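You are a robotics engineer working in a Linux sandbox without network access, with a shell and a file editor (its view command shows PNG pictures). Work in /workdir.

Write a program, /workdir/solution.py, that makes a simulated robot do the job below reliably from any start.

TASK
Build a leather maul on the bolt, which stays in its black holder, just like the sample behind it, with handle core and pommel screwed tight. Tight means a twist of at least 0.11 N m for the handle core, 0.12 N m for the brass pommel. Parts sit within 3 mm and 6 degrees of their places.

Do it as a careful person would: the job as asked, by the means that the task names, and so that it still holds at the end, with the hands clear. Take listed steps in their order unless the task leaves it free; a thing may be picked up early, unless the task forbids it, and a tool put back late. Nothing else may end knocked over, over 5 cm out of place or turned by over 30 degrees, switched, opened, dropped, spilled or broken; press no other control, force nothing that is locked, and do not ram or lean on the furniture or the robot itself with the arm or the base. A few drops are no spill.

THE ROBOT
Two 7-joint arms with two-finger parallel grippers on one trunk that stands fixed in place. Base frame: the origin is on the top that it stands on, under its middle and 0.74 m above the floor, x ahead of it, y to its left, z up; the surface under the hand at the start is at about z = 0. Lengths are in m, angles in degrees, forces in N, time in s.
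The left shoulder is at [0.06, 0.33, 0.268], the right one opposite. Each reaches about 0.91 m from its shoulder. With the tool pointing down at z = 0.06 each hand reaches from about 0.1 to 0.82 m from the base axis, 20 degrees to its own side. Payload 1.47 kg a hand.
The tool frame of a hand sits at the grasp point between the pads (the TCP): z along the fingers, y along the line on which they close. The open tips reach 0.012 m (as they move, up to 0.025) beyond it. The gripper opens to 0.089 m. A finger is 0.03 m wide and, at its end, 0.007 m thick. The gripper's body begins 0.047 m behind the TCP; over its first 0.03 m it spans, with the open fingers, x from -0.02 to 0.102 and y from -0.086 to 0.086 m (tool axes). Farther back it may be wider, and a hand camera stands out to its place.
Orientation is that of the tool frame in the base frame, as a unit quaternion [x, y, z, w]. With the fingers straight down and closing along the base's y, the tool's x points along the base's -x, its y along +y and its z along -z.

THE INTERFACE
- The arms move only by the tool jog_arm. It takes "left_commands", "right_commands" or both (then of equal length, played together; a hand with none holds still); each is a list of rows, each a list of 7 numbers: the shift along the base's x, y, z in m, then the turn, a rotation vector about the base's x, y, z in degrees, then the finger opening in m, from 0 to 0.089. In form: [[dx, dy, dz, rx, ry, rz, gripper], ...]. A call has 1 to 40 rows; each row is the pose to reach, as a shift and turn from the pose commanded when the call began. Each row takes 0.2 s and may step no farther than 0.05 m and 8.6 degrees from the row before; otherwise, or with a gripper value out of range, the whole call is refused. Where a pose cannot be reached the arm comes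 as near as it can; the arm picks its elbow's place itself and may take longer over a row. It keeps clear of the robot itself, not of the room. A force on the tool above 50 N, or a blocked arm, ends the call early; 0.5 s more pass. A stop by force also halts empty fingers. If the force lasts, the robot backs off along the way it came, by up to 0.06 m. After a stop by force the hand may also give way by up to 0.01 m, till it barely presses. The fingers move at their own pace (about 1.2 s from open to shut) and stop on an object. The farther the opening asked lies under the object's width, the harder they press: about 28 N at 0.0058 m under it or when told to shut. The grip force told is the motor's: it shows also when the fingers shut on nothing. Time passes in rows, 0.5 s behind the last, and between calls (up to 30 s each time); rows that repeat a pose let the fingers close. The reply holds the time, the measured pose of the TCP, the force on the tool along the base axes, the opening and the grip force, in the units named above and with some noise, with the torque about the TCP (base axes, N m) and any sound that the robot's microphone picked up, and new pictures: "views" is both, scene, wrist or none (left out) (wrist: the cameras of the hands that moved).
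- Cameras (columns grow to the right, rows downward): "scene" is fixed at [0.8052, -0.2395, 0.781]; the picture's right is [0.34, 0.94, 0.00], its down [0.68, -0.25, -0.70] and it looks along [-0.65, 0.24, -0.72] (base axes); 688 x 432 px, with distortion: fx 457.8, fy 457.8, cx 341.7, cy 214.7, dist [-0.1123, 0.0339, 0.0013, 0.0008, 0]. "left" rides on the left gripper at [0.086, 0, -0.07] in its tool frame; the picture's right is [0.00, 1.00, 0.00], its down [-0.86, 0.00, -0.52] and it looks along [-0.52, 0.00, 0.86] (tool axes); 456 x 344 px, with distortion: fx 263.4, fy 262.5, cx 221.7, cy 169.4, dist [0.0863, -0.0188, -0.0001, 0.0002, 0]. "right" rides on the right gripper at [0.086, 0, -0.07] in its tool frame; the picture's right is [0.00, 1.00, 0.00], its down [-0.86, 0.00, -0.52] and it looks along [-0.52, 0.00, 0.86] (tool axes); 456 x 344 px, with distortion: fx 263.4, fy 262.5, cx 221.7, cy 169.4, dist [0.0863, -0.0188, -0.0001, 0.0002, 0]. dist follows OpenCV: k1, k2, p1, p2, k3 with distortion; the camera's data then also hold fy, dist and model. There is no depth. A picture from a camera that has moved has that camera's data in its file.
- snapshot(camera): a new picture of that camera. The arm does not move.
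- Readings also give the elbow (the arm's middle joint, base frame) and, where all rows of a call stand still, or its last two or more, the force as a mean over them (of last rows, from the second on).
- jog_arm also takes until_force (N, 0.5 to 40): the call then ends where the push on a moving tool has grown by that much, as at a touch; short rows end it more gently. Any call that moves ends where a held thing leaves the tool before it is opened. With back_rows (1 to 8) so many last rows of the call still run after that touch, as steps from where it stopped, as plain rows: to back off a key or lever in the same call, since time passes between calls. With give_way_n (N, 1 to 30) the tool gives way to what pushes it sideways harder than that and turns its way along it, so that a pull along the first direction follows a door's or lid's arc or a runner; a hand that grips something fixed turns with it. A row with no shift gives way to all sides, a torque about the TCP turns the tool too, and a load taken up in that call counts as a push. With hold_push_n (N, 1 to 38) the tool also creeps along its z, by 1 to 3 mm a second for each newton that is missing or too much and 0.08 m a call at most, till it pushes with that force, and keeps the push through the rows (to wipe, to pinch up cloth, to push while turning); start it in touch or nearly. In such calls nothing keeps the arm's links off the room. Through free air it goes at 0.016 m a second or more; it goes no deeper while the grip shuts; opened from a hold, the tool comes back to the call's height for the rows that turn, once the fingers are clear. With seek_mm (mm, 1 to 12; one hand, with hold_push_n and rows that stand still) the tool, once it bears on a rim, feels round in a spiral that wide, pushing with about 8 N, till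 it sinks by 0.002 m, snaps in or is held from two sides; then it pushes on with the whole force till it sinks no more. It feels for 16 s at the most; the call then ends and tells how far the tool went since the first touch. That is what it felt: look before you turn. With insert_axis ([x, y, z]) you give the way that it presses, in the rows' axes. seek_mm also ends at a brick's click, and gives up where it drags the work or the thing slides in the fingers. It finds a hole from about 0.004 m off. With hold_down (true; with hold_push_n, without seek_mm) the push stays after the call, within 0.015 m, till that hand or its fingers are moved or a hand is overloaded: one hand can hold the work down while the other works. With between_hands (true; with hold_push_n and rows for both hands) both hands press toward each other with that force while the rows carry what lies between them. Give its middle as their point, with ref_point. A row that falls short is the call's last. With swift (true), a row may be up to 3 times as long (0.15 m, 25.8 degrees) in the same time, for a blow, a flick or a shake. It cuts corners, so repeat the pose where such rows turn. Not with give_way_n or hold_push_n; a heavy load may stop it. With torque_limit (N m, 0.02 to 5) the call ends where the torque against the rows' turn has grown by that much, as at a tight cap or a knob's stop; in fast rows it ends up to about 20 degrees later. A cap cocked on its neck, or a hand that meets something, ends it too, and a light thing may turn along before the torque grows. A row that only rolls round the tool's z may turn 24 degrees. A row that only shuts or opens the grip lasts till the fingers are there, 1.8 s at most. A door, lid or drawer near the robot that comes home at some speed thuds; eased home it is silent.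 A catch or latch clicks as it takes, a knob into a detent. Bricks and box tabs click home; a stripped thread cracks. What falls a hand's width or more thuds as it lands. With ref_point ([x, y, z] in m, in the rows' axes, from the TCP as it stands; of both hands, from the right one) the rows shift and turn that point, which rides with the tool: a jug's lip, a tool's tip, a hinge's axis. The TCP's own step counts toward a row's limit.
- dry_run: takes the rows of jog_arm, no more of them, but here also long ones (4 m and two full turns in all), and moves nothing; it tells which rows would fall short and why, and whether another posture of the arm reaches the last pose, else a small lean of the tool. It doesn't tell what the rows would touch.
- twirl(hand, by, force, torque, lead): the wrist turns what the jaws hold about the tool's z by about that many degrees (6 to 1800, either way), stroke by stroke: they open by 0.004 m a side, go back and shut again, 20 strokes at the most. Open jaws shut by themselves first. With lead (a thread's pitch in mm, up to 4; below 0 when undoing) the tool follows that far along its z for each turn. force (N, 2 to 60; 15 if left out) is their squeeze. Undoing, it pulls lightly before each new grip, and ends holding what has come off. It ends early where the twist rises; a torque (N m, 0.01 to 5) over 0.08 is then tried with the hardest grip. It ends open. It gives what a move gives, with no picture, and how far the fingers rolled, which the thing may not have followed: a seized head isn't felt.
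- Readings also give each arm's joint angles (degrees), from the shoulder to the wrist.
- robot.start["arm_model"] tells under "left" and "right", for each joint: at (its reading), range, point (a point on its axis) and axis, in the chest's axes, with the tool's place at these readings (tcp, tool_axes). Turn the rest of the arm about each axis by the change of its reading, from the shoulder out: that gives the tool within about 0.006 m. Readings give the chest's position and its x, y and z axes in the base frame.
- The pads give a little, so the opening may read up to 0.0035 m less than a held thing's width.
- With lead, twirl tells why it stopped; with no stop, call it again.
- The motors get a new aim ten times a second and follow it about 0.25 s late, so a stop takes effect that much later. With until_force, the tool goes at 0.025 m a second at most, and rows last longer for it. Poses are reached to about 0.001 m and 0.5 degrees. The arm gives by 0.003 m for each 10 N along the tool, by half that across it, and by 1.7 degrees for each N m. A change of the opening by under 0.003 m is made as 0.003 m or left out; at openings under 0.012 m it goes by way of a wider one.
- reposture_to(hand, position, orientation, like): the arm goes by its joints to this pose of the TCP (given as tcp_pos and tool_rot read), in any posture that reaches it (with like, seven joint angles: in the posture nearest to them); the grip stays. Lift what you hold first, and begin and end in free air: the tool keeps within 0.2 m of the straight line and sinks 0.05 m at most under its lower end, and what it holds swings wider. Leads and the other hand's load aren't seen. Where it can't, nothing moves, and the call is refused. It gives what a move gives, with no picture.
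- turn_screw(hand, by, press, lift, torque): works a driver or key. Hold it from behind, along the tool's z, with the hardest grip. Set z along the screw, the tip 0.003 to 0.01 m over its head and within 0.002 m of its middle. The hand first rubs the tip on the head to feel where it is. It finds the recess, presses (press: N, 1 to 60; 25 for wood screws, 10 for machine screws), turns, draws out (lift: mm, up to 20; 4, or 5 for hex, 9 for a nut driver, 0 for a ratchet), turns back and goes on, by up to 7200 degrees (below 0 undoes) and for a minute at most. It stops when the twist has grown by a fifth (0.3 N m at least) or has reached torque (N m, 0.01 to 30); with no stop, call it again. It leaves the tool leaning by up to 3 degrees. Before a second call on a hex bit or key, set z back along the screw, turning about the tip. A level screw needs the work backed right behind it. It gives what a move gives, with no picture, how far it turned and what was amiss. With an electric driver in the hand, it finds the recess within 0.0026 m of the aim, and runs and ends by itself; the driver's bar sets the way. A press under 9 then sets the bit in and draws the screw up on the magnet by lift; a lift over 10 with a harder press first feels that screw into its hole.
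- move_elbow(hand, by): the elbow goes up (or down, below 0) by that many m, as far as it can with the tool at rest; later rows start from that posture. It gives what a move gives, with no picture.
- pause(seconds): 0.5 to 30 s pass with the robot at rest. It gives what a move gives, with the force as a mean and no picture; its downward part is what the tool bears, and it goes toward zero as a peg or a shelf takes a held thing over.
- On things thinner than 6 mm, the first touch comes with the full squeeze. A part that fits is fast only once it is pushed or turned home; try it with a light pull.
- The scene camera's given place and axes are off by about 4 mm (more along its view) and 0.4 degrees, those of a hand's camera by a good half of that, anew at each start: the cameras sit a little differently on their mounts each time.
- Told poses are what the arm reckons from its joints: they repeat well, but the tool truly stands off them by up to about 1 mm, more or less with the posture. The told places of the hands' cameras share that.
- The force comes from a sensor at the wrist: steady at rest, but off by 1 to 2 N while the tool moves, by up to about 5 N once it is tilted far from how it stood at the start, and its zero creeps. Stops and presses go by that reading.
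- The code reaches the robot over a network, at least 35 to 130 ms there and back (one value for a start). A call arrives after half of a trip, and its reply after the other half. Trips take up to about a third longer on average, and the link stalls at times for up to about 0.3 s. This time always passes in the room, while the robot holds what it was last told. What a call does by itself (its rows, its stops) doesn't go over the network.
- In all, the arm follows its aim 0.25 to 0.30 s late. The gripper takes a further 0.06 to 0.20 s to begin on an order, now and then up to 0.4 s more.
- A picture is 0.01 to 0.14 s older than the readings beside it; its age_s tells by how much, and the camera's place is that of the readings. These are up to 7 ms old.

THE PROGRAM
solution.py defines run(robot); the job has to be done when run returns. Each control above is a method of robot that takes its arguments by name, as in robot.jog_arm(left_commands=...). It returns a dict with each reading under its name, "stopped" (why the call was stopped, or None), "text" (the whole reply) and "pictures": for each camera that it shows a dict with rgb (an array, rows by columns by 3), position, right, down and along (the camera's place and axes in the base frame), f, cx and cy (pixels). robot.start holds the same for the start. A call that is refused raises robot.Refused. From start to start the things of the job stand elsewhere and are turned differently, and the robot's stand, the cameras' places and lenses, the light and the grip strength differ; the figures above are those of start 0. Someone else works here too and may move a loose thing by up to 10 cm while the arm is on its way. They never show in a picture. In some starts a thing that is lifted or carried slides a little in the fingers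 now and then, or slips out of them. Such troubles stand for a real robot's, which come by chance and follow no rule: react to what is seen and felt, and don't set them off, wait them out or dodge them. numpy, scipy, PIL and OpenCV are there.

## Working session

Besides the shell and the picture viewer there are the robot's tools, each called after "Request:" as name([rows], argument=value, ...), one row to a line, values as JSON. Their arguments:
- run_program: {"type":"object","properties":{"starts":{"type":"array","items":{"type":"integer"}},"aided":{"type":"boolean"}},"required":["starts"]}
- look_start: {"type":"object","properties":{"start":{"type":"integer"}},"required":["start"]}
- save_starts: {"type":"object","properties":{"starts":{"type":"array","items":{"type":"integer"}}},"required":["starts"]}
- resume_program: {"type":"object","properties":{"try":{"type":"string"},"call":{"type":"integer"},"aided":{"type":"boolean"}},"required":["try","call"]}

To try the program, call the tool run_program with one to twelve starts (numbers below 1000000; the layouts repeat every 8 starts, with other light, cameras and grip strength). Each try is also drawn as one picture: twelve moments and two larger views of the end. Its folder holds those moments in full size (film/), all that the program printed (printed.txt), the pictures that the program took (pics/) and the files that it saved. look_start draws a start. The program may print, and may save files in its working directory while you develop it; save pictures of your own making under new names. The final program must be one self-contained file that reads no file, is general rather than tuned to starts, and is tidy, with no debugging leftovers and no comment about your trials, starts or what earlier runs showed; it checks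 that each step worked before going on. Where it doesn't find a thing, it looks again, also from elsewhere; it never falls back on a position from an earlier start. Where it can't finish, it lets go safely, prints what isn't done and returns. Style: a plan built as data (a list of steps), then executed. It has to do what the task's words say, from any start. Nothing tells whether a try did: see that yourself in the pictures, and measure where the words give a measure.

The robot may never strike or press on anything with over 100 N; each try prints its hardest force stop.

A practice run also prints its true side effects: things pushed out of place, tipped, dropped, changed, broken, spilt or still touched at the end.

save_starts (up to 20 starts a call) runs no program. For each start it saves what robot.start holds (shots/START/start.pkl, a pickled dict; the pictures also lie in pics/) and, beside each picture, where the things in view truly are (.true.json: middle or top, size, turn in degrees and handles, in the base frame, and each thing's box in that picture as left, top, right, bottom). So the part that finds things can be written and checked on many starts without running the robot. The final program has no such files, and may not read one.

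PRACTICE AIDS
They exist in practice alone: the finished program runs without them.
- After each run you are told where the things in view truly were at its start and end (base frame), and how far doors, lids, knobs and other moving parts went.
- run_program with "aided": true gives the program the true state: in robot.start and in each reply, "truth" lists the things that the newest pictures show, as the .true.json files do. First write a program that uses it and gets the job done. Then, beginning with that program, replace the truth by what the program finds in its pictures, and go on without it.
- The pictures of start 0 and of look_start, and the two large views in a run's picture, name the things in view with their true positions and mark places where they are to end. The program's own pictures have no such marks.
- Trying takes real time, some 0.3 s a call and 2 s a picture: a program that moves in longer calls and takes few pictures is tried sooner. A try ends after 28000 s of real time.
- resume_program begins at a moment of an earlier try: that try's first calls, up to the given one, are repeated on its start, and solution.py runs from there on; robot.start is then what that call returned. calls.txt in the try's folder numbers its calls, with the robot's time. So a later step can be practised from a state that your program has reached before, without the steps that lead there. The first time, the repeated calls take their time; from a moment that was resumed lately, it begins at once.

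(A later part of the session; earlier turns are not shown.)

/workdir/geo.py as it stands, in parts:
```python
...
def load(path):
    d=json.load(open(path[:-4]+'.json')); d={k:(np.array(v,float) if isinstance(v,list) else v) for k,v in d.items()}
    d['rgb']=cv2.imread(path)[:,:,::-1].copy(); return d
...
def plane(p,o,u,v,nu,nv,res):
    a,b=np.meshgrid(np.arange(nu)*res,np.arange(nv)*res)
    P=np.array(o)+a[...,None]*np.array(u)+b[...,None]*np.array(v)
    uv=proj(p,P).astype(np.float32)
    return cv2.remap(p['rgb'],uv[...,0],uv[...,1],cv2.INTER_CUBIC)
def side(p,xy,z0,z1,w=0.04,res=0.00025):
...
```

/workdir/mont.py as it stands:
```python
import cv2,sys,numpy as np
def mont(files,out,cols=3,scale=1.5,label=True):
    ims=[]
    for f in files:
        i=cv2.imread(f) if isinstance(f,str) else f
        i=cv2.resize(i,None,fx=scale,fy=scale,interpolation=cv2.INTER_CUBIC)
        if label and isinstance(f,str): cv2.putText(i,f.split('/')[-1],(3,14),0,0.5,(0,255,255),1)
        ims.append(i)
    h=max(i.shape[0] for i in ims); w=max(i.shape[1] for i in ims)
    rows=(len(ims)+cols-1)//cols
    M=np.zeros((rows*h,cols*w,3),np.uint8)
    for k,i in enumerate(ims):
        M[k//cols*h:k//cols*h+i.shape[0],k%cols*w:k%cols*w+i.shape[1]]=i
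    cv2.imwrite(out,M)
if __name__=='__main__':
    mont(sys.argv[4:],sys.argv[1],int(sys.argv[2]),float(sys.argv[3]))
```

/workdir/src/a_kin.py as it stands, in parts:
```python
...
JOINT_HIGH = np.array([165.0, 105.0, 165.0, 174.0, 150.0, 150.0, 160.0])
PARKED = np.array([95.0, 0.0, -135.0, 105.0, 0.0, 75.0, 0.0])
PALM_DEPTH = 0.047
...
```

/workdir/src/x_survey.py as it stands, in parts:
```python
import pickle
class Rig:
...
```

Request:
run_program(starts=[5])

```text
start 5: the program ran to its end; ended at 72 s after 52 calls; force stops 0; side effects: none; picture: runs/005_start5/film.png
truly, at the start (base frame, m): wide brass plate middle [0.309, -0.315, 0.004], turned 90.0 degrees; largest rawhide disc middle [0.285, -0.132, 0.007], turned 65.0 degrees; large rawhide disc middle [0.189, -0.068, 0.007], turned 110.0 degrees; middling rawhide disc middle [0.136, -0.176, 0.007], turned 86.0 degrees; small rawhide disc middle [0.463, -0.036, 0.007], turned 113.0 degrees; smallest rawhide disc middle [0.397, -0.201, 0.007], turned 55.0 degrees; steel spacer middle [0.402, -0.333, 0.004], turned 99.0 degrees; leather washer middle [0.154, 0.248, 0.005], turned 99.0 degrees; leather washer middle [0.372, 0.094, 0.005], turned 119.0 degrees; leather washer middle [0.153, 0.117, 0.005], turned 103.0 degrees; leather washer middle [0.422, 0.264, 0.005], turned 77.0 degrees; leather washer middle [0.276, 0.109, 0.005], turned 99.0 degrees; leather washer middle [0.26, 0.246, 0.005], turned 75.0 degrees; leather washer middle [0.324, 0.243, 0.005], turned 84.0 degrees; leather washer middle [0.264, 0.33, 0.005], turned 104.0 degrees; leather washer middle [0.409, 0.172, 0.005], turned 90.0 degrees
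truly, at the end (base frame, m): wide brass plate middle [0.309, -0.315, 0.004], turned 90.0 degrees; largest rawhide disc middle [0.285, -0.132, 0.007], turned 65.0 degrees; large rawhide disc middle [0.189, -0.068, 0.007], turned 110.0 degrees; middling rawhide disc middle [0.136, -0.176, 0.007], turned 86.0 degrees; small rawhide disc middle [0.463, -0.036, 0.007], turned 113.0 degrees; smallest rawhide disc middle [0.397, -0.201, 0.007], turned 55.0 degrees; steel spacer middle [0.402, -0.333, 0.004], turned 99.0 degrees; leather washer middle [0.154, 0.248, 0.005], turned 99.0 degrees; leather washer middle [0.372, 0.094, 0.005], turned 119.0 degrees; leather washer middle [0.153, 0.117, 0.005], turned 103.0 degrees; leather washer middle [0.422, 0.264, 0.005], turned 77.0 degrees; leather washer middle [0.276, 0.109, 0.005], turned 99.0 degrees; leather washer middle [0.26, 0.246, 0.005], turned 75.0 degrees; leather washer middle [0.324, 0.243, 0.005], turned 84.0 degrees; leather washer middle [0.264, 0.33, 0.005], turned 104.0 degrees; leather washer middle [0.409, 0.172, 0.005], turned 90.0 degrees
.   7.  79.  13.] [-6.7  2.5  6.1 -0.3  2.   0.4 -2. ] [ 0.2 -0.5  0.2] None
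left 2 dq 34 dt 1.6 [ 84. -17. -57. 121.  -2.  87.  20.] [-4.4  1.6  3.6  0.   1.4 -0.2 -1.6] [ 0.5 -0.3  0.6] None
left 2 dq 36 dt 1.6 [ 51. -35. -17. 119. -10.  95.  27.] [-2.9  0.5  1.8 -0.1  1.  -0.3 -1.2] [0.3 0.1 0.9] None
left 2 dq 31 dt 1.4 [ 36. -41.  -0. 150.  -0.  71.  36.] [-1.4  0.2  1.2 -0.2  0.9  0.2 -0.7] [ 0.1 -0.4  0.5] None
  clearance 0.078 0.0
left 1 dq 28 dt 1.6 [ 55. -13.   1. 122.   0.  72.  55.] [-0.8  0.1  1.  -0.  -0.1 -0.   0.2] [-0.8 -0.9  0.2] None
left 1 dq 28 dt 2.2 [75. 14. -0. 94.  0. 72. 75.] [-2.5 -0.1  2.7  0.2 -0.6 -0.1  0.5] [ 0.5  1.  -0.3] None
  clearance 0.065 0.0
left 1 dq 23 dt 2.2 [ 77.  -9. -18. 114.  -0.  81.  63.] [ 1.1  0.  -0.9  0.  -0.3 -0.   0.4] [-0.5 -0.6 -0.3] None
left 1 dq 23 dt 1.3 [ 81. -32. -38. 133.  -0.  90.  51.] [ 0.2 -0.2  0.2  0.2 -0.2 -0.3  0.4] [-0.5 -0.6 -0.2] None
  clearance 0.048 -5.0
left 1 dq 68 dt 3.1 [ 80. -15. -20. 136.  -6.  58. -16.] [-0.6  0.1  0.5 -0.1  0.5  0.1 -0.4] [-0.4 -0.  -0.1] None
left 1 dq 80 dt 2.5 [ 80. -15. -20. 136.  -6.  58.  64.] [-4.7  0.1  4.3  0.3  1.5 -0.3 -1.3] [0.  0.6 0.1] None
left 1 dq 81 dt 2.5 [ 80. -15. -20. 136.  -6.  58. 144.] [ 0.6 -0.1 -0.7  0.  -0.2 -0.   0.3] [ 0.1  0.5 -0.1] None
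left 2 dq 48 dt 2.2 [ 88. -15. -57. 119.  -8.  68.  96.] [ 3.4 -1.4 -2.7 -0.1 -1.7  0.1  1.2] [0.5 0.1 0.3] None
left 2 dq 49 dt 2.0 [ 95. -14. -94. 101.  -9.  78.  48.] [ 0.8 -0.8 -0.3 -0.4 -0.8  0.4  0.5] [-0.   0.5 -0. ] None
left 2 dq 48 dt 2.5 [ 103.  -13. -130.   84.  -10.   88.    0.] [-4.2 -1.7  5.9 -0.4 -2.1  0.7  1.4] [ 0.4 -0.6 -0.1] None
left 2 dq 22 dt 1.3 [  95.    0. -135.  105.    0.   75.    0.] [-10.    0.1   9.9   0.1   0.3  -0.1  -0.4] [ 0.1 -0.7 -0.2] None
time_s: 72.5
left_tcp_pos: [0.4273, 0.6374, 0.3]
left_tool_rot: [0.941, 0.34, 0.001, 0.002]
left_wrist_force: [-0.1, 0.9, -0.3]
left_ft_torque: [-0.12, -0.01, 0.0]
left_finger_gap: 0.0888
left_gripper_force: 0.1
left_joint angles: [85.0, 0.1, -125.1, 105.1, 0.3, 74.9, -0.4]
left_elbow: [0.1, 0.3631, 0.561]
right_tcp_pos: [0.4271, -0.6377, 0.2996]
right_tool_rot: [0.94, -0.34, 0.002, 0.0]
right_wrist_force: [0.0, -0.1, 0.0]
right_ft_torque: [0.01, -0.01, -0.01]
right_finger_gap: 0.0888
right_gripper_force: 0.0
right_joint angles: [81.2, 0.4, -121.4, 105.4, 0.4, 74.6, -0.5]
right_elbow: [0.1, -0.362, 0.5609]
chest position: [0.0001, -0.0001, 0.2681]
chest axes: [[1.0, 0.0001, 0.0], [-0.0001, 1.0, 0.0], [0.0, 0.0, 1.0]]
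```

```bash
cd /workdir; d=$(ls -d runs/* | tail -1); cut -c1-200 $d/printed.txt | head -45
```

```text
left 2 dq 29 dt 1.7 [  62.  -22.  -46.  103.   -9.   93. -134.] [-1.7  0.8  0.8 -0.   1.1 -0.1 -1. ] [ 0.2  0.4 -0.3] None
left 2 dq 30 dt 1.5 [  71.  -17.  -76.   89.  -11.   97. -125.] [-0.7  0.2  0.4  0.2  0.2 -0.1 -0.3] [-0.6  0.3  0. ] None
left 2 dq 30 dt 1.3 [  80.  -13. -105.   76.  -12.  101. -116.] [-2.5 -2.4  5.  -0.  -2.5  0.4  2.2] [-0.1  0.6  0.2] None
left 2 dq 56 dt 2.0 [  87.   -6. -120.   90.   -6.   88.  -58.] [-6.2 -1.3  7.2  0.2 -1.4 -0.1  1.1] [-0.2  0.3 -0.4] None
left 2 dq 57 dt 1.9 [  95.    0. -135.  105.    0.   75.    0.] [-13.9   0.1  13.8   0.1   0.2  -0.2  -0.2] [-0.   0.1 -0.3] None
  clearance 0.11 -5.0
right 1 dq 81 dt 2.5 [ 53. -23. -23. 123.  -9.  78. -57.] [-2.7  0.5  2.1  0.1  0.9 -0.1 -0.8] [-0.2 -0.2 -0.5] None
right 1 dq 82 dt 2.4 [ 42. -16. -21. 125.  -6.  70.  24.] [-2.8  0.4  2.6 -0.2  0.8  0.1 -0.5] [ 0.1  0.6 -0. ] None
  clearance 0.043 0.0
right 1 dq 26 dt 1.4 [ 36. -41.  -0. 150.  -0.  71.  36.] [-1.4 -0.2  1.   0.2  0.9 -0.  -1.1] [-0.2 -0.3 -0.2] None
  clearance 0.079 0.0
right 1 dq 28 dt 2.3 [ 55. -14.   0. 122.   0.  72.  55.] [-1.  -0.2  0.9  0.4  0.1 -0.1 -0.2] [-0.2 -1.  -0.3] None
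right 1 dq 28 dt 1.4 [75. 14. -0. 94.  0. 72. 75.] [-2.1 -0.   2.4  0.1 -0.4 -0.1  0.1] [-0.1 -0.3 -0.4] None
  clearance 0.112 15.0
right 1 dq 21 dt 2.2 [52. 13.  7. 95. 20. 86. 56.] [-0.7  0.   0.9  0.  -0.1  0.   0.3] [-0.5 -0.2  0.2] None
  clearance 0.048 0.0
right 1 dq 39 dt 1.7 [ 55.  -1.   4. 116.  10.  72.  17.] [-5.4 -0.1  5.4  0.2  0.  -0.2 -0.1] [ 0.1 -0.1 -0.1] None
right 1 dq 38 dt 1.6 [ 59. -14.   0. 137.  -0.  58. -21.] [-2.  -0.   1.9  0.1  0.5 -0.2 -0.4] [-0.5  0.4 -0.6] None
right 1 dq 80 dt 2.5 [ 59. -14.   0. 137.  -0.  58.  59.] [-2.3 -0.   2.2  0.1  0.6 -0.2 -0.4] [-0.  -0.1 -0.8] None
right 1 dq 80 dt 2.5 [ 59. -14.   0. 137.  -0.  58. 139.] [-2.2 -0.   2.2  0.1  0.4 -0.3 -0.1] [-0.3  0.2 -0.9] None
right 2 dq 52 dt 2.7 [ 86. -11. -29. 111.  -3.  78.  87.] [-4.7  0.5  4.1 -0.1  1.2 -0.1 -0.8] [-0.5  0.2 -0. ] None
right 2 dq 51 dt 1.8 [115.  -8. -61.  86.  -7.  98.  35.] [-6.1  1.2  4.7  0.2  1.6 -0.2 -1.3] [-0.2  0.1 -0.4] None
right 2 dq 42 dt 1.7 [105.  -4. -98.  96.  -4.  86.  18.] [-0.9 -1.9  2.1 -0.1 -1.7  0.3  1.3] [-0.2 -0.9 -0.6] None
right 2 dq 39 dt 1.7 [  95.    0. -135.  105.    0.   75.    0.] [-13.6   0.4  13.2   0.4   0.6  -0.3  -0.7] [-1.5 -0.5 -0.1] None
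  clearance 0.085 10.0
left 2 dq 33 dt 2.5 [ 114.   27. -114.   96.   25.   95.    5.] [-1.1  1.2 -0.2  0.1  1.   0.4 -1.2] [0.3 2.1 0.1] None
left 2 dq 23 dt 2.0 [ 136.   23. -129.  110.   18.   83.    7.] [-5.6  3.   3.4 -0.2  3.2  1.1 -2.5] [ 0.1 -0.2 -0.3] None
left 2 dq 27 dt 1.3 [ 158.   18. -143.  125.   12.   71.    9.] [-7.7  2.3  6.6  0.   3.1  0.6 -2.4] [-0.2 -0.7 -0.1] None
  clearance 0.043 0.0
left 2 dq 40 dt 1.9 [117.   2. -97. 123.   7.  79.  13.] [-6.7  2.5  6.1 -0.3  2.   0.4 -2. ] [ 0.2 -0.5  0.2] None
left 2 dq 34 dt 1.6 [ 84. -17. -57. 121.  -2.  87.  20.] [-4.4  1.6  3.6  0.   1.4 -0.2 -1.6] [ 0.5 -0.3  0.6] None
left 2 dq 36 dt 1.6 [ 51. -35. -17. 119. -10.  95.  27.] [-2.9  0.5  1.8 -0.1  1.  -0.3 -1.2] [0.3 0.1 0.9] None
left 2 dq 31 dt 1.4 [ 36. -41.  -0. 150.  -0.  71.  36.] [-1.4  0.2  1.2 -0.2  0.9  0.2 -0.7] [ 0.1 -0.4  0.5] None
  clearance 0.078 0.0
left 1 dq 28 dt 1.6 [ 55. -13.   1. 122.   0.  72.  55.] [-0.8  0.1  1.  -0.  -0.1 -0.   0.2] [-0.8 -0.9  0.2] None
left 1 dq 28 dt 2.2 [75. 14. -0. 94.  0. 72. 75.] [-2.5 -0.1  2.7  0.2 -0.6 -0.1  0.5] [ 0.5  1.  -0.3] None
  clearance 0.065 0.0
left 1 dq 23 dt 2.2 [ 77.  -9. -18. 114.  -0.  81.  63.] [ 1.1  0.  -0.9  0.  -0.3 -0.   0.4] [-0.5 -0.6 -0.3] None
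left 1 dq 23 dt 1.3 [ 81. -32. -38. 133.  -0.  90.  51.] [ 0.2 -0.2  0.2  0.2 -0.2 -0.3  0.4] [-0.5 -0.6 -0.2] None
  clearance 0.048 -5.0
left 1 dq 68 dt 3.1 [ 80. -15. -20. 136.  -6.  58. -16.] [-0.6  0.1  0.5 -0.1  0.5  0.1 -0.4] [-0.4 -0.  -0.1] None
left 1 dq 80 dt 2.5 [ 80. -15. -20. 136.  -6.  58.  64.] [-4.7  0.1  4.3  0.3  1.5 -0.3 -1.3] [0.  0.6 0.1] None
left 1 dq 81 dt 2.5 [ 80. -15. -20. 136.  -6.  58. 144.] [ 0.6 -0.1 -0.7  0.  -0.2 -0.   0.3] [ 0.1  0.5 -0.1] None
left 2 dq 48 dt 2.2 [ 88. -15. -57. 119.  -8.  68.  96.] [ 3.4 -1.4 -2.7 -0.1 -1.7  0.1  1.2] [0.5 0.1 0.3] None
left 2 dq 49 dt 2.0 [ 95. -14. -94. 101.  -9.  78.  48.] [ 0.8 -0.8 -0.3 -0.4 -0.8  0.4  0.5] [-0.   0.5 -0. ] None
```

```bash
cd /workdir; sed -i 's/PARKED = np.array(\[95.0, 0.0, -135.0, 105.0, 0.0, 75.0, 0.0\])/PARKED = np.array([95.0, 0.0, -125.0, 90.0, 0.0, 90.0, 0.0])/' src/a_kin.py
sed -i 's/^import pickle$/import pickle\n_f=open("dbg.txt","w")\ndef print(*a): _f.write(" ".join(map(str,a))+"\\n"); _f.flush()/' src/x_survey.py
cat src/a_kin.py src/x_survey.py > solution.py
```

```text
(no output)
```

Request:
run_program(starts=[0,1,2,3,4,6,7])

```text
start 0: the program ran to its end; ended at 75 s after 54 calls; force stops 0; side effects: none; picture: runs/006_start0/film.png
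truly, at the start (base frame, m): wide brass plate middle [0.24, -0.314, 0.004], turned 92.0 degrees; largest rawhide disc middle [0.234, -0.114, 0.007], turned 112.0 degrees; large rawhide disc middle [0.138, -0.096, 0.007], turned 60.0 degrees; middling rawhide disc middle [0.106, -0.215, 0.007], turned 57.0 degrees; small rawhide disc middle [0.336, -0.086, 0.007], turned 126.0 degrees; smallest rawhide disc middle [0.208, -0.199, 0.007], turned 72.0 degrees; steel spacer middle [0.351, -0.321, 0.004], turned 129.0 degrees; leather washer middle [0.101, 0.114, 0.005], turned 100.0 degrees; leather washer middle [0.356, 0.021, 0.005], turned 120.0 degrees; leather washer middle [0.119, 0.179, 0.005], turned 95.0 degrees; leather washer middle [0.333, 0.329, 0.005], turned 92.0 degrees; leather washer middle [0.242, 0.103, 0.005], turned 126.0 degrees; leather washer middle [0.15, 0.245, 0.005], turned 68.0 degrees; leather washer middle [0.373, 0.211, 0.005], turned 88.0 degrees; leather washer middle [0.33, 0.275, 0.005], turned 105.0 degrees; leather washer middle [0.253, 0.242, 0.005], turned 110.0 degrees
truly, at the end (base frame, m): wide brass plate middle [0.24, -0.314, 0.004], turned 92.0 degrees; largest rawhide disc middle [0.234, -0.114, 0.007], turned 112.0 degrees; large rawhide disc middle [0.138, -0.096, 0.007], turned 60.0 degrees; middling rawhide disc middle [0.106, -0.215, 0.007], turned 57.0 degrees; small rawhide disc middle [0.336, -0.086, 0.007], turned 126.0 degrees; smallest rawhide disc middle [0.208, -0.199, 0.007], turned 72.0 degrees; steel spacer middle [0.351, -0.321, 0.004], turned 129.0 degrees; leather washer middle [0.101, 0.114, 0.005], turned 100.0 degrees; leather washer middle [0.356, 0.021, 0.005], turned 120.0 degrees; leather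 washer middle [0.119, 0.179, 0.005], turned 95.0 degrees; leather washer middle [0.333, 0.329, 0.005], turned 92.0 degrees; leather washer middle [0.242, 0.103, 0.005], turned 126.0 degrees; leather washer middle [0.15, 0.245, 0.005], turned 68.0 degrees; leather washer middle [0.373, 0.211, 0.005], turned 88.0 degrees; leather washer middle [0.33, 0.275, 0.005], turned 105.0 degrees; leather washer middle [0.253, 0.242, 0.005], turned 110.0 degrees

start 1: the program ran to its end; ended at 71 s after 52 calls; force stops 0; side effects: none; picture: runs/006_start1/film.png
truly, at the start (base frame, m): wide brass plate middle [0.148, -0.208, 0.004], turned 121.0 degrees; largest rawhide disc middle [0.416, -0.108, 0.007], turned 84.0 degrees; large rawhide disc middle [0.249, -0.116, 0.007], turned 92.0 degrees; small rawhide disc middle [0.385, -0.026, 0.007], turned 69.0 degrees; smallest rawhide disc middle [0.332, -0.097, 0.007], turned 97.0 degrees; steel spacer middle [0.395, -0.204, 0.004], turned 112.0 degrees; leather washer middle [0.222, 0.265, 0.005], turned 88.0 degrees; leather washer middle [0.302, 0.054, 0.005], turned 122.0 degrees; leather washer middle [0.093, 0.093, 0.005], turned 70.0 degrees; leather washer middle [0.372, 0.289, 0.005], turned 65.0 degrees; leather washer middle [0.261, 0.128, 0.005], turned 85.0 degrees; leather washer middle [0.174, 0.196, 0.005], turned 95.0 degrees; leather washer middle [0.34, 0.124, 0.005], turned 61.0 degrees; leather washer middle [0.292, 0.318, 0.005], turned 88.0 degrees; leather washer middle [0.32, 0.218, 0.005], turned 68.0 degrees; leather washer middle [0.109, -0.003, 0.005], turned 65.0 degrees
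truly, at the end (base frame, m): wide brass plate middle [0.148, -0.208, 0.004], turned 121.0 degrees; largest rawhide disc middle [0.416, -0.108, 0.007], turned 84.0 degrees; large rawhide disc middle [0.249, -0.116, 0.007], turned 92.0 degrees; middling rawhide disc middle [0.016, -0.236, 0.007], turned 126.0 degrees; small rawhide disc middle [0.385, -0.026, 0.007], turned 69.0 degrees; smallest rawhide disc middle [0.332, -0.097, 0.007], turned 97.0 degrees; steel spacer middle [0.395, -0.204, 0.004], turned 112.0 degrees; leather washer middle [0.222, 0.265, 0.005], turned 88.0 degrees; leather washer middle [0.302, 0.054, 0.005], turned 122.0 degrees; leather washer middle [0.093, 0.093, 0.005], turned 70.0 degrees; leather washer middle [0.372, 0.289, 0.005], turned 65.0 degrees; leather washer middle [0.261, 0.128, 0.005], turned 85.0 degrees; leather washer middle [0.174, 0.196, 0.005], turned 95.0 degrees; leather washer middle [0.34, 0.124, 0.005], turned 61.0 degrees; leather washer middle [0.292, 0.318, 0.005], turned 88.0 degrees; leather washer middle [0.32, 0.218, 0.005], turned 68.0 degrees

start 2: the program ran to its end; ended at 70 s after 52 calls; force stops 0; side effects: none; picture: runs/006_start2/film.png
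truly, at the start (base frame, m): wide brass plate middle [0.261, -0.299, 0.004], turned 87.0 degrees; largest rawhide disc middle [0.412, -0.109, 0.007], turned 92.0 degrees; large rawhide disc middle [0.1, -0.007, 0.007], turned 101.0 degrees; middling rawhide disc middle [0.138, -0.213, 0.007], turned 75.0 degrees; small rawhide disc middle [0.29, -0.117, 0.007], turned 81.0 degrees; smallest rawhide disc middle [0.275, -0.188, 0.007], turned 89.0 degrees; steel spacer middle [0.33, -0.299, 0.004], turned 121.0 degrees; leather washer middle [0.241, 0.242, 0.005], turned 90.0 degrees; leather washer middle [0.361, 0.069, 0.005], turned 64.0 degrees; leather washer middle [0.107, 0.083, 0.005], turned 63.0 degrees; leather washer middle [0.26, 0.373, 0.005], turned 59.0 degrees; leather washer middle [0.223, 0.095, 0.005], turned 100.0 degrees; leather washer middle [0.183, 0.304, 0.005], turned 100.0 degrees; leather washer middle [0.419, 0.175, 0.005], turned 89.0 degrees; leather washer middle [0.326, 0.315, 0.005], turned 98.0 degrees; leather washer middle [0.299, 0.101, 0.005], turned 88.0 degrees
truly, at the end (base frame, m): wide brass plate middle [0.261, -0.299, 0.004], turned 87.0 degrees; largest rawhide disc middle [0.412, -0.109, 0.007], turned 92.0 degrees; large rawhide disc middle [0.1, -0.007, 0.007], turned 101.0 degrees; middling rawhide disc middle [0.138, -0.213, 0.007], turned 75.0 degrees; small rawhide disc middle [0.29, -0.117, 0.007], turned 81.0 degrees; smallest rawhide disc middle [0.275, -0.188, 0.007], turned 89.0 degrees; steel spacer middle [0.33, -0.299, 0.004], turned 121.0 degrees; leather washer middle [0.241, 0.242, 0.005], turned 90.0 degrees; leather washer middle [0.361, 0.069, 0.005], turned 64.0 degrees; leather washer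 middle [0.107, 0.083, 0.005], turned 63.0 degrees; leather washer middle [0.26, 0.373, 0.005], turned 59.0 degrees; leather washer middle [0.223, 0.095, 0.005], turned 100.0 degrees; leather washer middle [0.183, 0.304, 0.005], turned 100.0 degrees; leather washer middle [0.419, 0.175, 0.005], turned 89.0 degrees; leather washer middle [0.326, 0.315, 0.005], turned 98.0 degrees; leather washer middle [0.299, 0.101, 0.005], turned 88.0 degrees

start 3: the program ran to its end; ended at 68 s after 52 calls; force stops 0; side effects: none; picture: runs/006_start3/film.png
truly, at the start (base frame, m): wide brass plate middle [0.215, -0.314, 0.004], turned 96.0 degrees; largest rawhide disc middle [0.32, -0.258, 0.007], turned 118.0 degrees; middling rawhide disc middle [0.125, -0.232, 0.007], turned 115.0 degrees; small rawhide disc middle [0.353, -0.141, 0.007], turned 96.0 degrees; smallest rawhide disc middle [0.216, -0.129, 0.007], turned 116.0 degrees; steel spacer middle [0.417, -0.186, 0.004], turned 92.0 degrees; leather washer middle [0.37, 0.166, 0.005], turned 51.0 degrees; leather washer middle [0.372, 0.016, 0.005], turned 105.0 degrees; leather washer middle [0.162, 0.202, 0.005], turned 102.0 degrees; leather washer middle [0.179, 0.307, 0.005], turned 61.0 degrees; leather washer middle [0.221, 0.095, 0.005], turned 127.0 degrees; leather washer middle [0.077, 0.192, 0.005], turned 106.0 degrees; leather washer middle [0.294, 0.285, 0.005], turned 126.0 degrees; leather washer middle [0.362, 0.3, 0.005], turned 125.0 degrees; leather washer middle [0.417, 0.075, 0.005], turned 59.0 degrees; leather washer middle [0.109, 0.131, 0.005], turned 80.0 degrees
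truly, at the end (base frame, m): wide brass plate middle [0.215, -0.314, 0.004], turned 96.0 degrees; largest rawhide disc middle [0.32, -0.258, 0.007], turned 118.0 degrees; large rawhide disc middle [0.097, -0.007, 0.007], turned 90.0 degrees; middling rawhide disc middle [0.125, -0.232, 0.007], turned 115.0 degrees; small rawhide disc middle [0.353, -0.141, 0.007], turned 96.0 degrees; smallest rawhide disc middle [0.216, -0.129, 0.007], turned 116.0 degrees; steel spacer middle [0.417, -0.186, 0.004], turned 92.0 degrees; leather washer middle [0.37, 0.166, 0.005], turned 51.0 degrees; leather washer middle [0.372, 0.016, 0.005], turned 105.0 degrees; leather washer middle [0.162, 0.202, 0.005], turned 102.0 degrees; leather washer middle [0.179, 0.307, 0.005], turned 61.0 degrees; leather washer middle [0.221, 0.095, 0.005], turned 127.0 degrees; leather washer middle [0.077, 0.192, 0.005], turned 106.0 degrees; leather washer middle [0.294, 0.285, 0.005], turned 126.0 degrees; leather washer middle [0.362, 0.3, 0.005], turned 125.0 degrees; leather washer middle [0.417, 0.075, 0.005], turned 59.0 degrees

start 4: the program ran to its end; ended at 70 s after 52 calls; force stops 0; side effects: none; picture: runs/006_start4/film.png
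truly, at the start (base frame, m): wide brass plate middle [0.123, -0.227, 0.004], turned 89.0 degrees; largest rawhide disc middle [0.244, -0.123, 0.007], turned 78.0 degrees; large rawhide disc middle [0.123, -0.046, 0.007], turned 65.0 degrees; middling rawhide disc middle [0.198, -0.293, 0.007], turned 66.0 degrees; small rawhide disc middle [0.327, -0.05, 0.007], turned 85.0 degrees; smallest rawhide disc middle [0.3, -0.237, 0.007], turned 85.0 degrees; steel spacer middle [0.331, -0.322, 0.004], turned 125.0 degrees; leather washer middle [0.104, 0.119, 0.005], turned 116.0 degrees; leather washer middle [0.294, 0.055, 0.005], turned 123.0 degrees; leather washer middle [0.126, 0.194, 0.005], turned 105.0 degrees; leather washer middle [0.317, 0.354, 0.005], turned 99.0 degrees; leather washer middle [0.256, 0.114, 0.005], turned 100.0 degrees; leather washer middle [0.197, 0.243, 0.005], turned 78.0 degrees; leather washer middle [0.4, 0.238, 0.005], turned 82.0 degrees; leather washer middle [0.334, 0.292, 0.005], turned 90.0 degrees; leather washer middle [0.357, 0.159, 0.005], turned 67.0 degrees
truly, at the end (base frame, m): wide brass plate middle [0.123, -0.227, 0.004], turned 89.0 degrees; largest rawhide disc middle [0.244, -0.123, 0.007], turned 78.0 degrees; large rawhide disc middle [0.123, -0.046, 0.007], turned 65.0 degrees; middling rawhide disc middle [0.198, -0.293, 0.007], turned 66.0 degrees; small rawhide disc middle [0.327, -0.05, 0.007], turned 85.0 degrees; smallest rawhide disc middle [0.3, -0.237, 0.007], turned 85.0 degrees; steel spacer middle [0.331, -0.322, 0.004], turned 125.0 degrees; leather washer middle [0.104, 0.119, 0.005], turned 116.0 degrees; leather washer middle [0.294, 0.055, 0.005], turned 123.0 degrees; leather washer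 middle [0.126, 0.194, 0.005], turned 105.0 degrees; leather washer middle [0.317, 0.354, 0.005], turned 99.0 degrees; leather washer middle [0.256, 0.114, 0.005], turned 100.0 degrees; leather washer middle [0.197, 0.243, 0.005], turned 78.0 degrees; leather washer middle [0.4, 0.238, 0.005], turned 82.0 degrees; leather washer middle [0.334, 0.292, 0.005], turned 90.0 degrees; leather washer middle [0.357, 0.159, 0.005], turned 67.0 degrees

start 6: the program ran to its end; ended at 65 s after 48 calls; force stops 0; side effects: none; picture: runs/006_start6/film.png
truly, at the start (base frame, m): wide brass plate middle [0.152, -0.214, 0.004], turned 87.0 degrees; largest rawhide disc middle [0.236, -0.132, 0.007], turned 85.0 degrees; large rawhide disc middle [0.073, -0.113, 0.007], turned 77.0 degrees; middling rawhide disc middle [0.224, -0.278, 0.007], turned 89.0 degrees; small rawhide disc middle [0.335, -0.149, 0.007], turned 68.0 degrees; smallest rawhide disc middle [0.262, -0.211, 0.007], turned 86.0 degrees; steel spacer middle [0.324, -0.283, 0.004], turned 86.0 degrees; leather washer middle [0.216, 0.238, 0.005], turned 89.0 degrees; leather washer middle [0.346, 0.127, 0.005], turned 114.0 degrees; leather washer middle [0.146, 0.182, 0.005], turned 91.0 degrees; leather washer middle [0.357, 0.327, 0.005], turned 126.0 degrees; leather washer middle [0.255, 0.114, 0.005], turned 87.0 degrees; leather washer middle [0.077, 0.228, 0.005], turned 78.0 degrees; leather washer middle [0.325, 0.266, 0.005], turned 96.0 degrees; leather washer middle [0.193, 0.31, 0.005], turned 78.0 degrees; leather washer middle [0.345, 0.208, 0.005], turned 68.0 degrees
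truly, at the end (base frame, m): wide brass plate middle [0.152, -0.214, 0.004], turned 87.0 degrees; largest rawhide disc middle [0.236, -0.132, 0.007], turned 85.0 degrees; large rawhide disc middle [0.073, -0.113, 0.007], turned 77.0 degrees; middling rawhide disc middle [0.224, -0.278, 0.007], turned 89.0 degrees; small rawhide disc middle [0.335, -0.149, 0.007], turned 68.0 degrees; smallest rawhide disc middle [0.262, -0.211, 0.007], turned 86.0 degrees; steel spacer middle [0.324, -0.283, 0.004], turned 86.0 degrees; leather washer middle [0.216, 0.238, 0.005], turned 89.0 degrees; leather washer middle [0.346, 0.127, 0.005], turned 114.0 degrees; leather washer middle [0.146, 0.182, 0.005], turned 91.0 degrees; leather washer middle [0.357, 0.327, 0.005], turned 126.0 degrees; leather washer middle [0.255, 0.114, 0.005], turned 87.0 degrees; leather washer middle [0.077, 0.228, 0.005], turned 78.0 degrees; leather washer middle [0.325, 0.266, 0.005], turned 96.0 degrees; leather washer middle [0.193, 0.31, 0.005], turned 78.0 degrees; leather washer middle [0.345, 0.208, 0.005], turned 68.0 degrees

start 7: the program ran to its end; ended at 67 s after 52 calls; force stops 0; side effects: none; picture: runs/006_start7/film.png
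truly, at the start (base frame, m): wide brass plate middle [0.198, -0.22, 0.004], turned 88.0 degrees; largest rawhide disc middle [0.4, -0.22, 0.007], turned 98.0 degrees; large rawhide disc middle [0.128, 0.004, 0.007], turned 93.0 degrees; middling rawhide disc middle [0.12, -0.253, 0.007], turned 95.0 degrees; small rawhide disc middle [0.43, -0.009, 0.007], turned 54.0 degrees; smallest rawhide disc middle [0.26, -0.128, 0.007], turned 63.0 degrees; steel spacer middle [0.298, -0.283, 0.004], turned 103.0 degrees; leather washer middle [0.162, 0.207, 0.005], turned 67.0 degrees; leather washer middle [0.379, 0.113, 0.005], turned 124.0 degrees; leather washer middle [0.27, 0.243, 0.005], turned 64.0 degrees; leather washer middle [0.383, 0.317, 0.005], turned 107.0 degrees; leather washer middle [0.199, 0.071, 0.005], turned 65.0 degrees; leather washer middle [0.206, 0.272, 0.005], turned 63.0 degrees; leather washer middle [0.415, 0.256, 0.005], turned 70.0 degrees; leather washer middle [0.302, 0.356, 0.005], turned 95.0 degrees; leather washer middle [0.47, 0.137, 0.005], turned 59.0 degrees
truly, at the end (base frame, m): wide brass plate middle [0.198, -0.22, 0.004], turned 88.0 degrees; largest rawhide disc middle [0.4, -0.22, 0.007], turned 98.0 degrees; large rawhide disc middle [0.128, 0.004, 0.007], turned 93.0 degrees; middling rawhide disc middle [0.12, -0.253, 0.007], turned 95.0 degrees; small rawhide disc middle [0.43, -0.009, 0.007], turned 54.0 degrees; smallest rawhide disc middle [0.26, -0.128, 0.007], turned 63.0 degrees; steel spacer middle [0.298, -0.283, 0.004], turned 103.0 degrees; leather washer middle [0.162, 0.207, 0.005], turned 67.0 degrees; leather washer middle [0.379, 0.113, 0.005], turned 124.0 degrees; leather washer middle [0.27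, 0.243, 0.005], turned 64.0 degrees; leather washer middle [0.383, 0.317, 0.005], turned 107.0 degrees; leather washer middle [0.199, 0.071, 0.005], turned 65.0 degrees; leather washer middle [0.206, 0.272, 0.005], turned 63.0 degrees; leather washer middle [0.415, 0.256, 0.005], turned 70.0 degrees; leather washer middle [0.302, 0.356, 0.005], turned 95.0 degrees; leather washer middle [0.47, 0.137, 0.005], turned 59.0 degrees
```

```bash
cd /workdir; ls runs; grep -h -E "skip|stopp" runs/*/dbg.txt | head
```

```text
002_start1
003_start0
004_start0
005_start5
006_start0
006_start1
006_start2
006_start3
006_start4
006_start6
006_start7
```

```bash
cd /workdir; cat > t_v.py <<'EOF'
import pickle,sys,cv2
from mont import mont
L=pickle.load(open(sys.argv[1]+'/log.pkl','rb'))
ims=[o['pictures'][h]['rgb'][:,:,::-1].copy() for h,t,o in L if h!='scene']
mont(ims,'tmp/a.png',4,1.05)
print([(h,t) for h,t,o in L], L[0][2].keys())
EOF
python3 t_v.py runs/006_start1
```

```text
[('right', 0), ('right', 1), ('right', 2), ('right', 3), ('right', 10), ('right', 11), ('right', 12), ('scene', 20), ('left', 0), ('left', 1), ('left', 2), ('left', 3), ('left', 10), ('left', 11), ('left', 12)] dict_keys(['stopped', 'text', 'taken', 'pictures'])
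```

View /workdir/tmp/a.png

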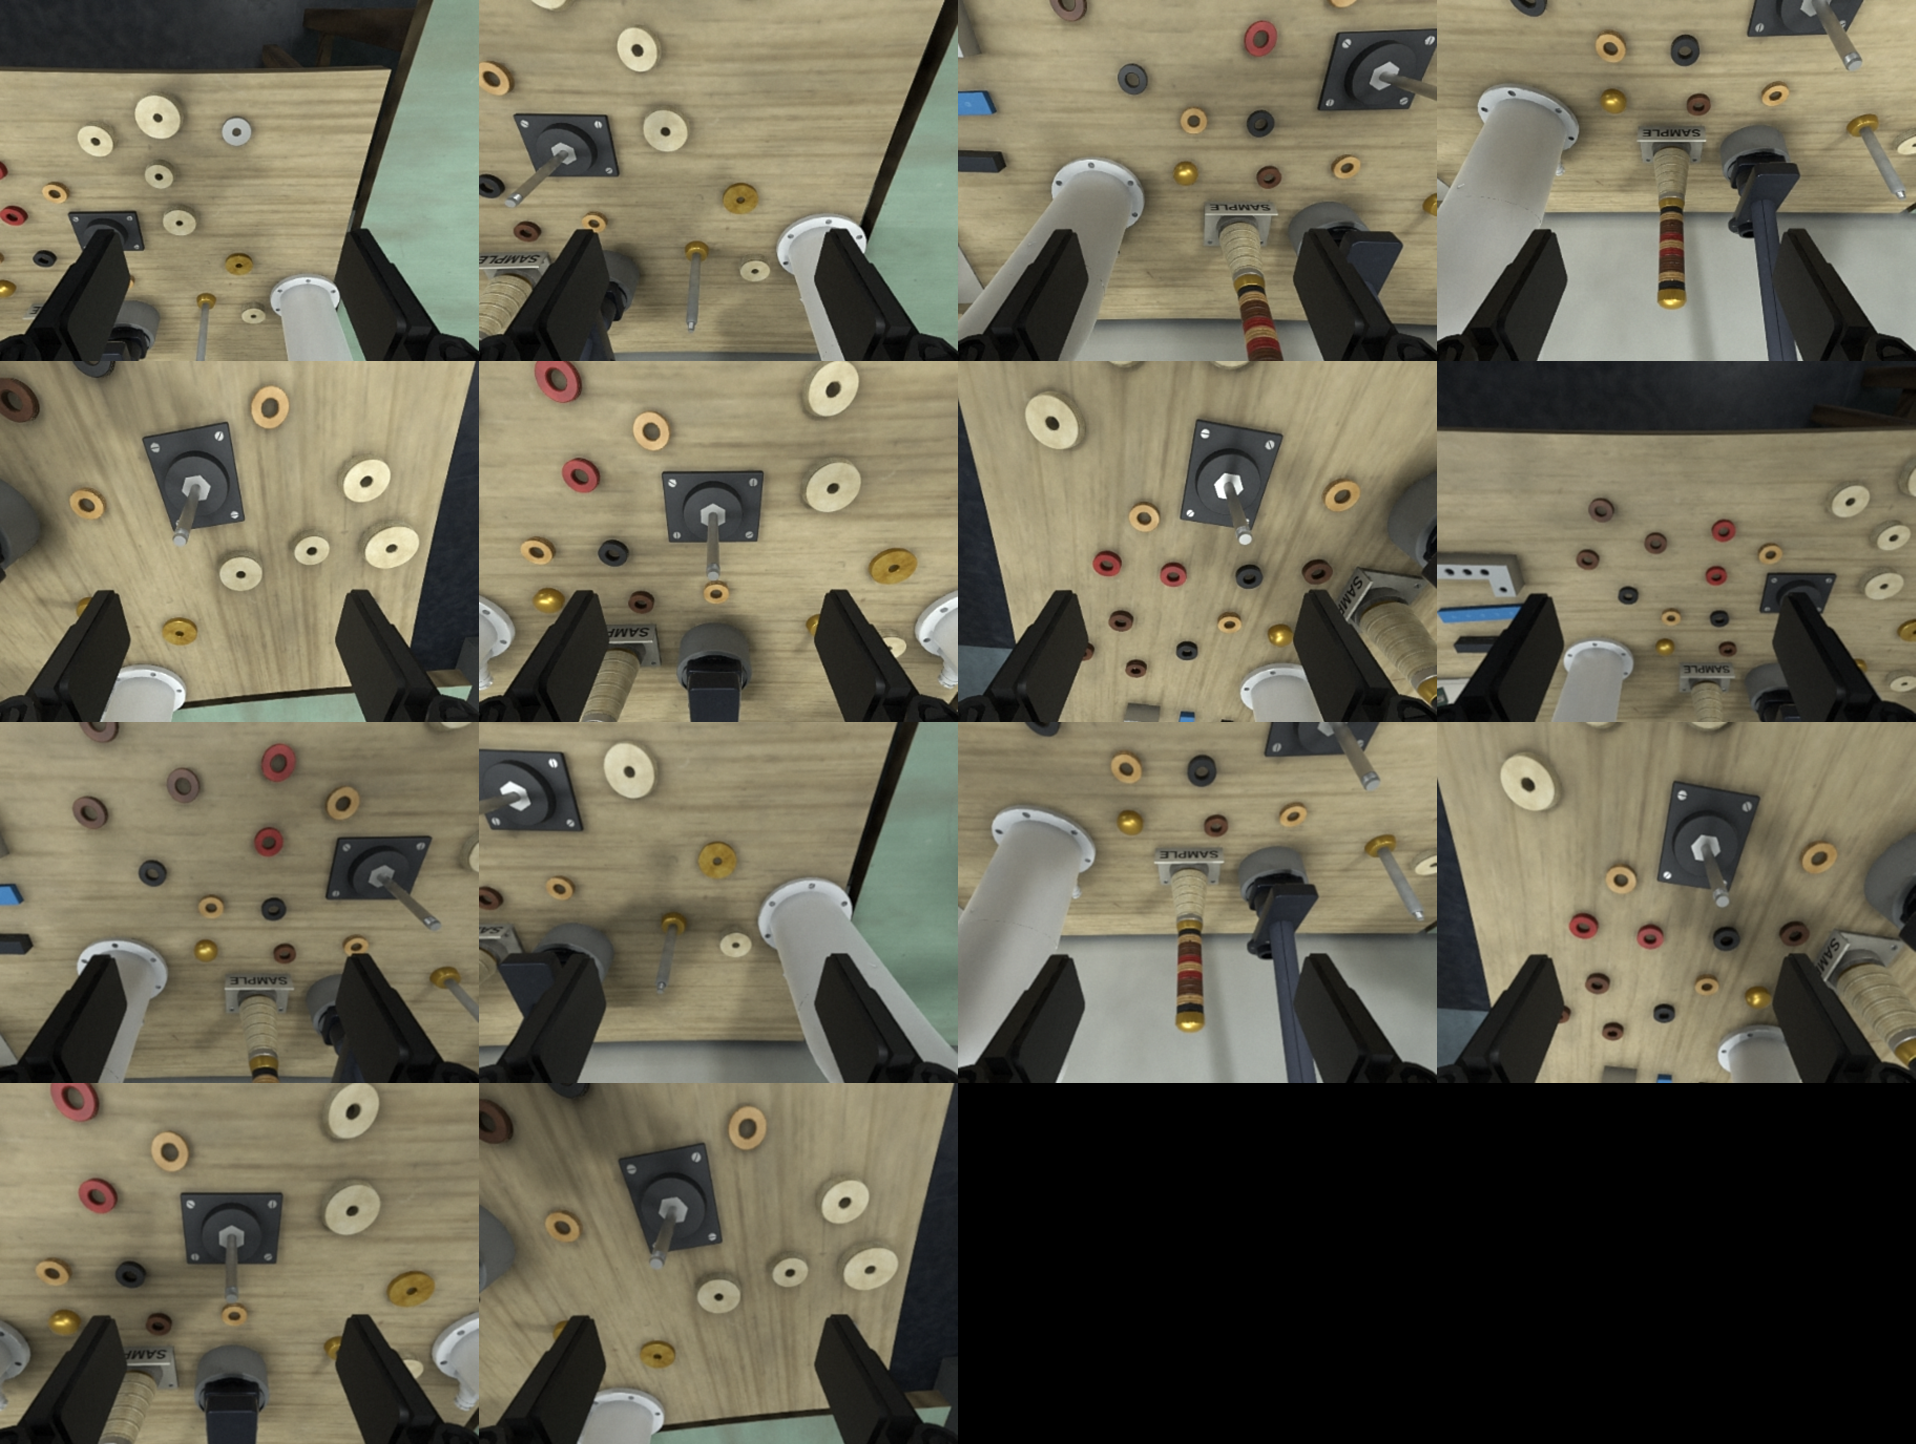

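```bash
cd /workdir; cat > t_meas.py <<'EOF'
import pickle,sys
from geo import *
L=pickle.load(open('runs/003_start0/log.pkl','rb'))
P=lambda n:load('runs/003_start0/pics/'+n+'.png')
def top(p,c,z,w=0.035,res=0.0002):
    im=plane(p,[c[0]-w,c[1]-w,z],[0,1,0],[1,0,0],int(2*w/res),int(2*w/res),res)[:,:,::-1].copy()
    n=im.shape[0]
    for k in range(0,n,25): cv2.line(im,(k,n//2-4),(k,n//2+4),(255,0,0),1); cv2.line(im,(n//2-4,k),(n//2+4,k),(255,0,0),1)
    return im
r1=[top(P('013_right'),(0.336,-0.086),0.014),top(P('013_right'),(0.356,0.021),0.01),top(P('011_right'),(0.24,-0.314),0.008),top(P('002_right'),(0.351,-0.321),0.008),top(P('013_right'),(0.228,-0.003),0.023)]
r2=[side(P('013_right'),(0.2277,-0.003),-0.01,0.13,w=0.035,res=0.0002),side(P('014_right'),(0.066,-0.138),-0.01,0.13,w=0.035,res=0.0002),side(P('014_right'),(0.066,-0.138),0.01,0.15,w=0.035,res=0.0002)]
L=pickle.load(open('runs/006_start1/log.pkl','rb'));p=L[3][2]['pictures']['right'];q=L[11][2]['pictures']['left']
r2+=[side(p,(0.022,0.128),0.0,0.14,w=0.035,res=0.0002),side(p,(0.022,0.128),0.14,0.28,w=0.035,res=0.0002)]
r2=[i[:698] for i in r2]
cv2.imwrite('tmp/z.png',np.vstack([np.hstack(r1),np.hstack(r2)]))
EOF
python3 t_meas.py
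```

```text
(no output)
```

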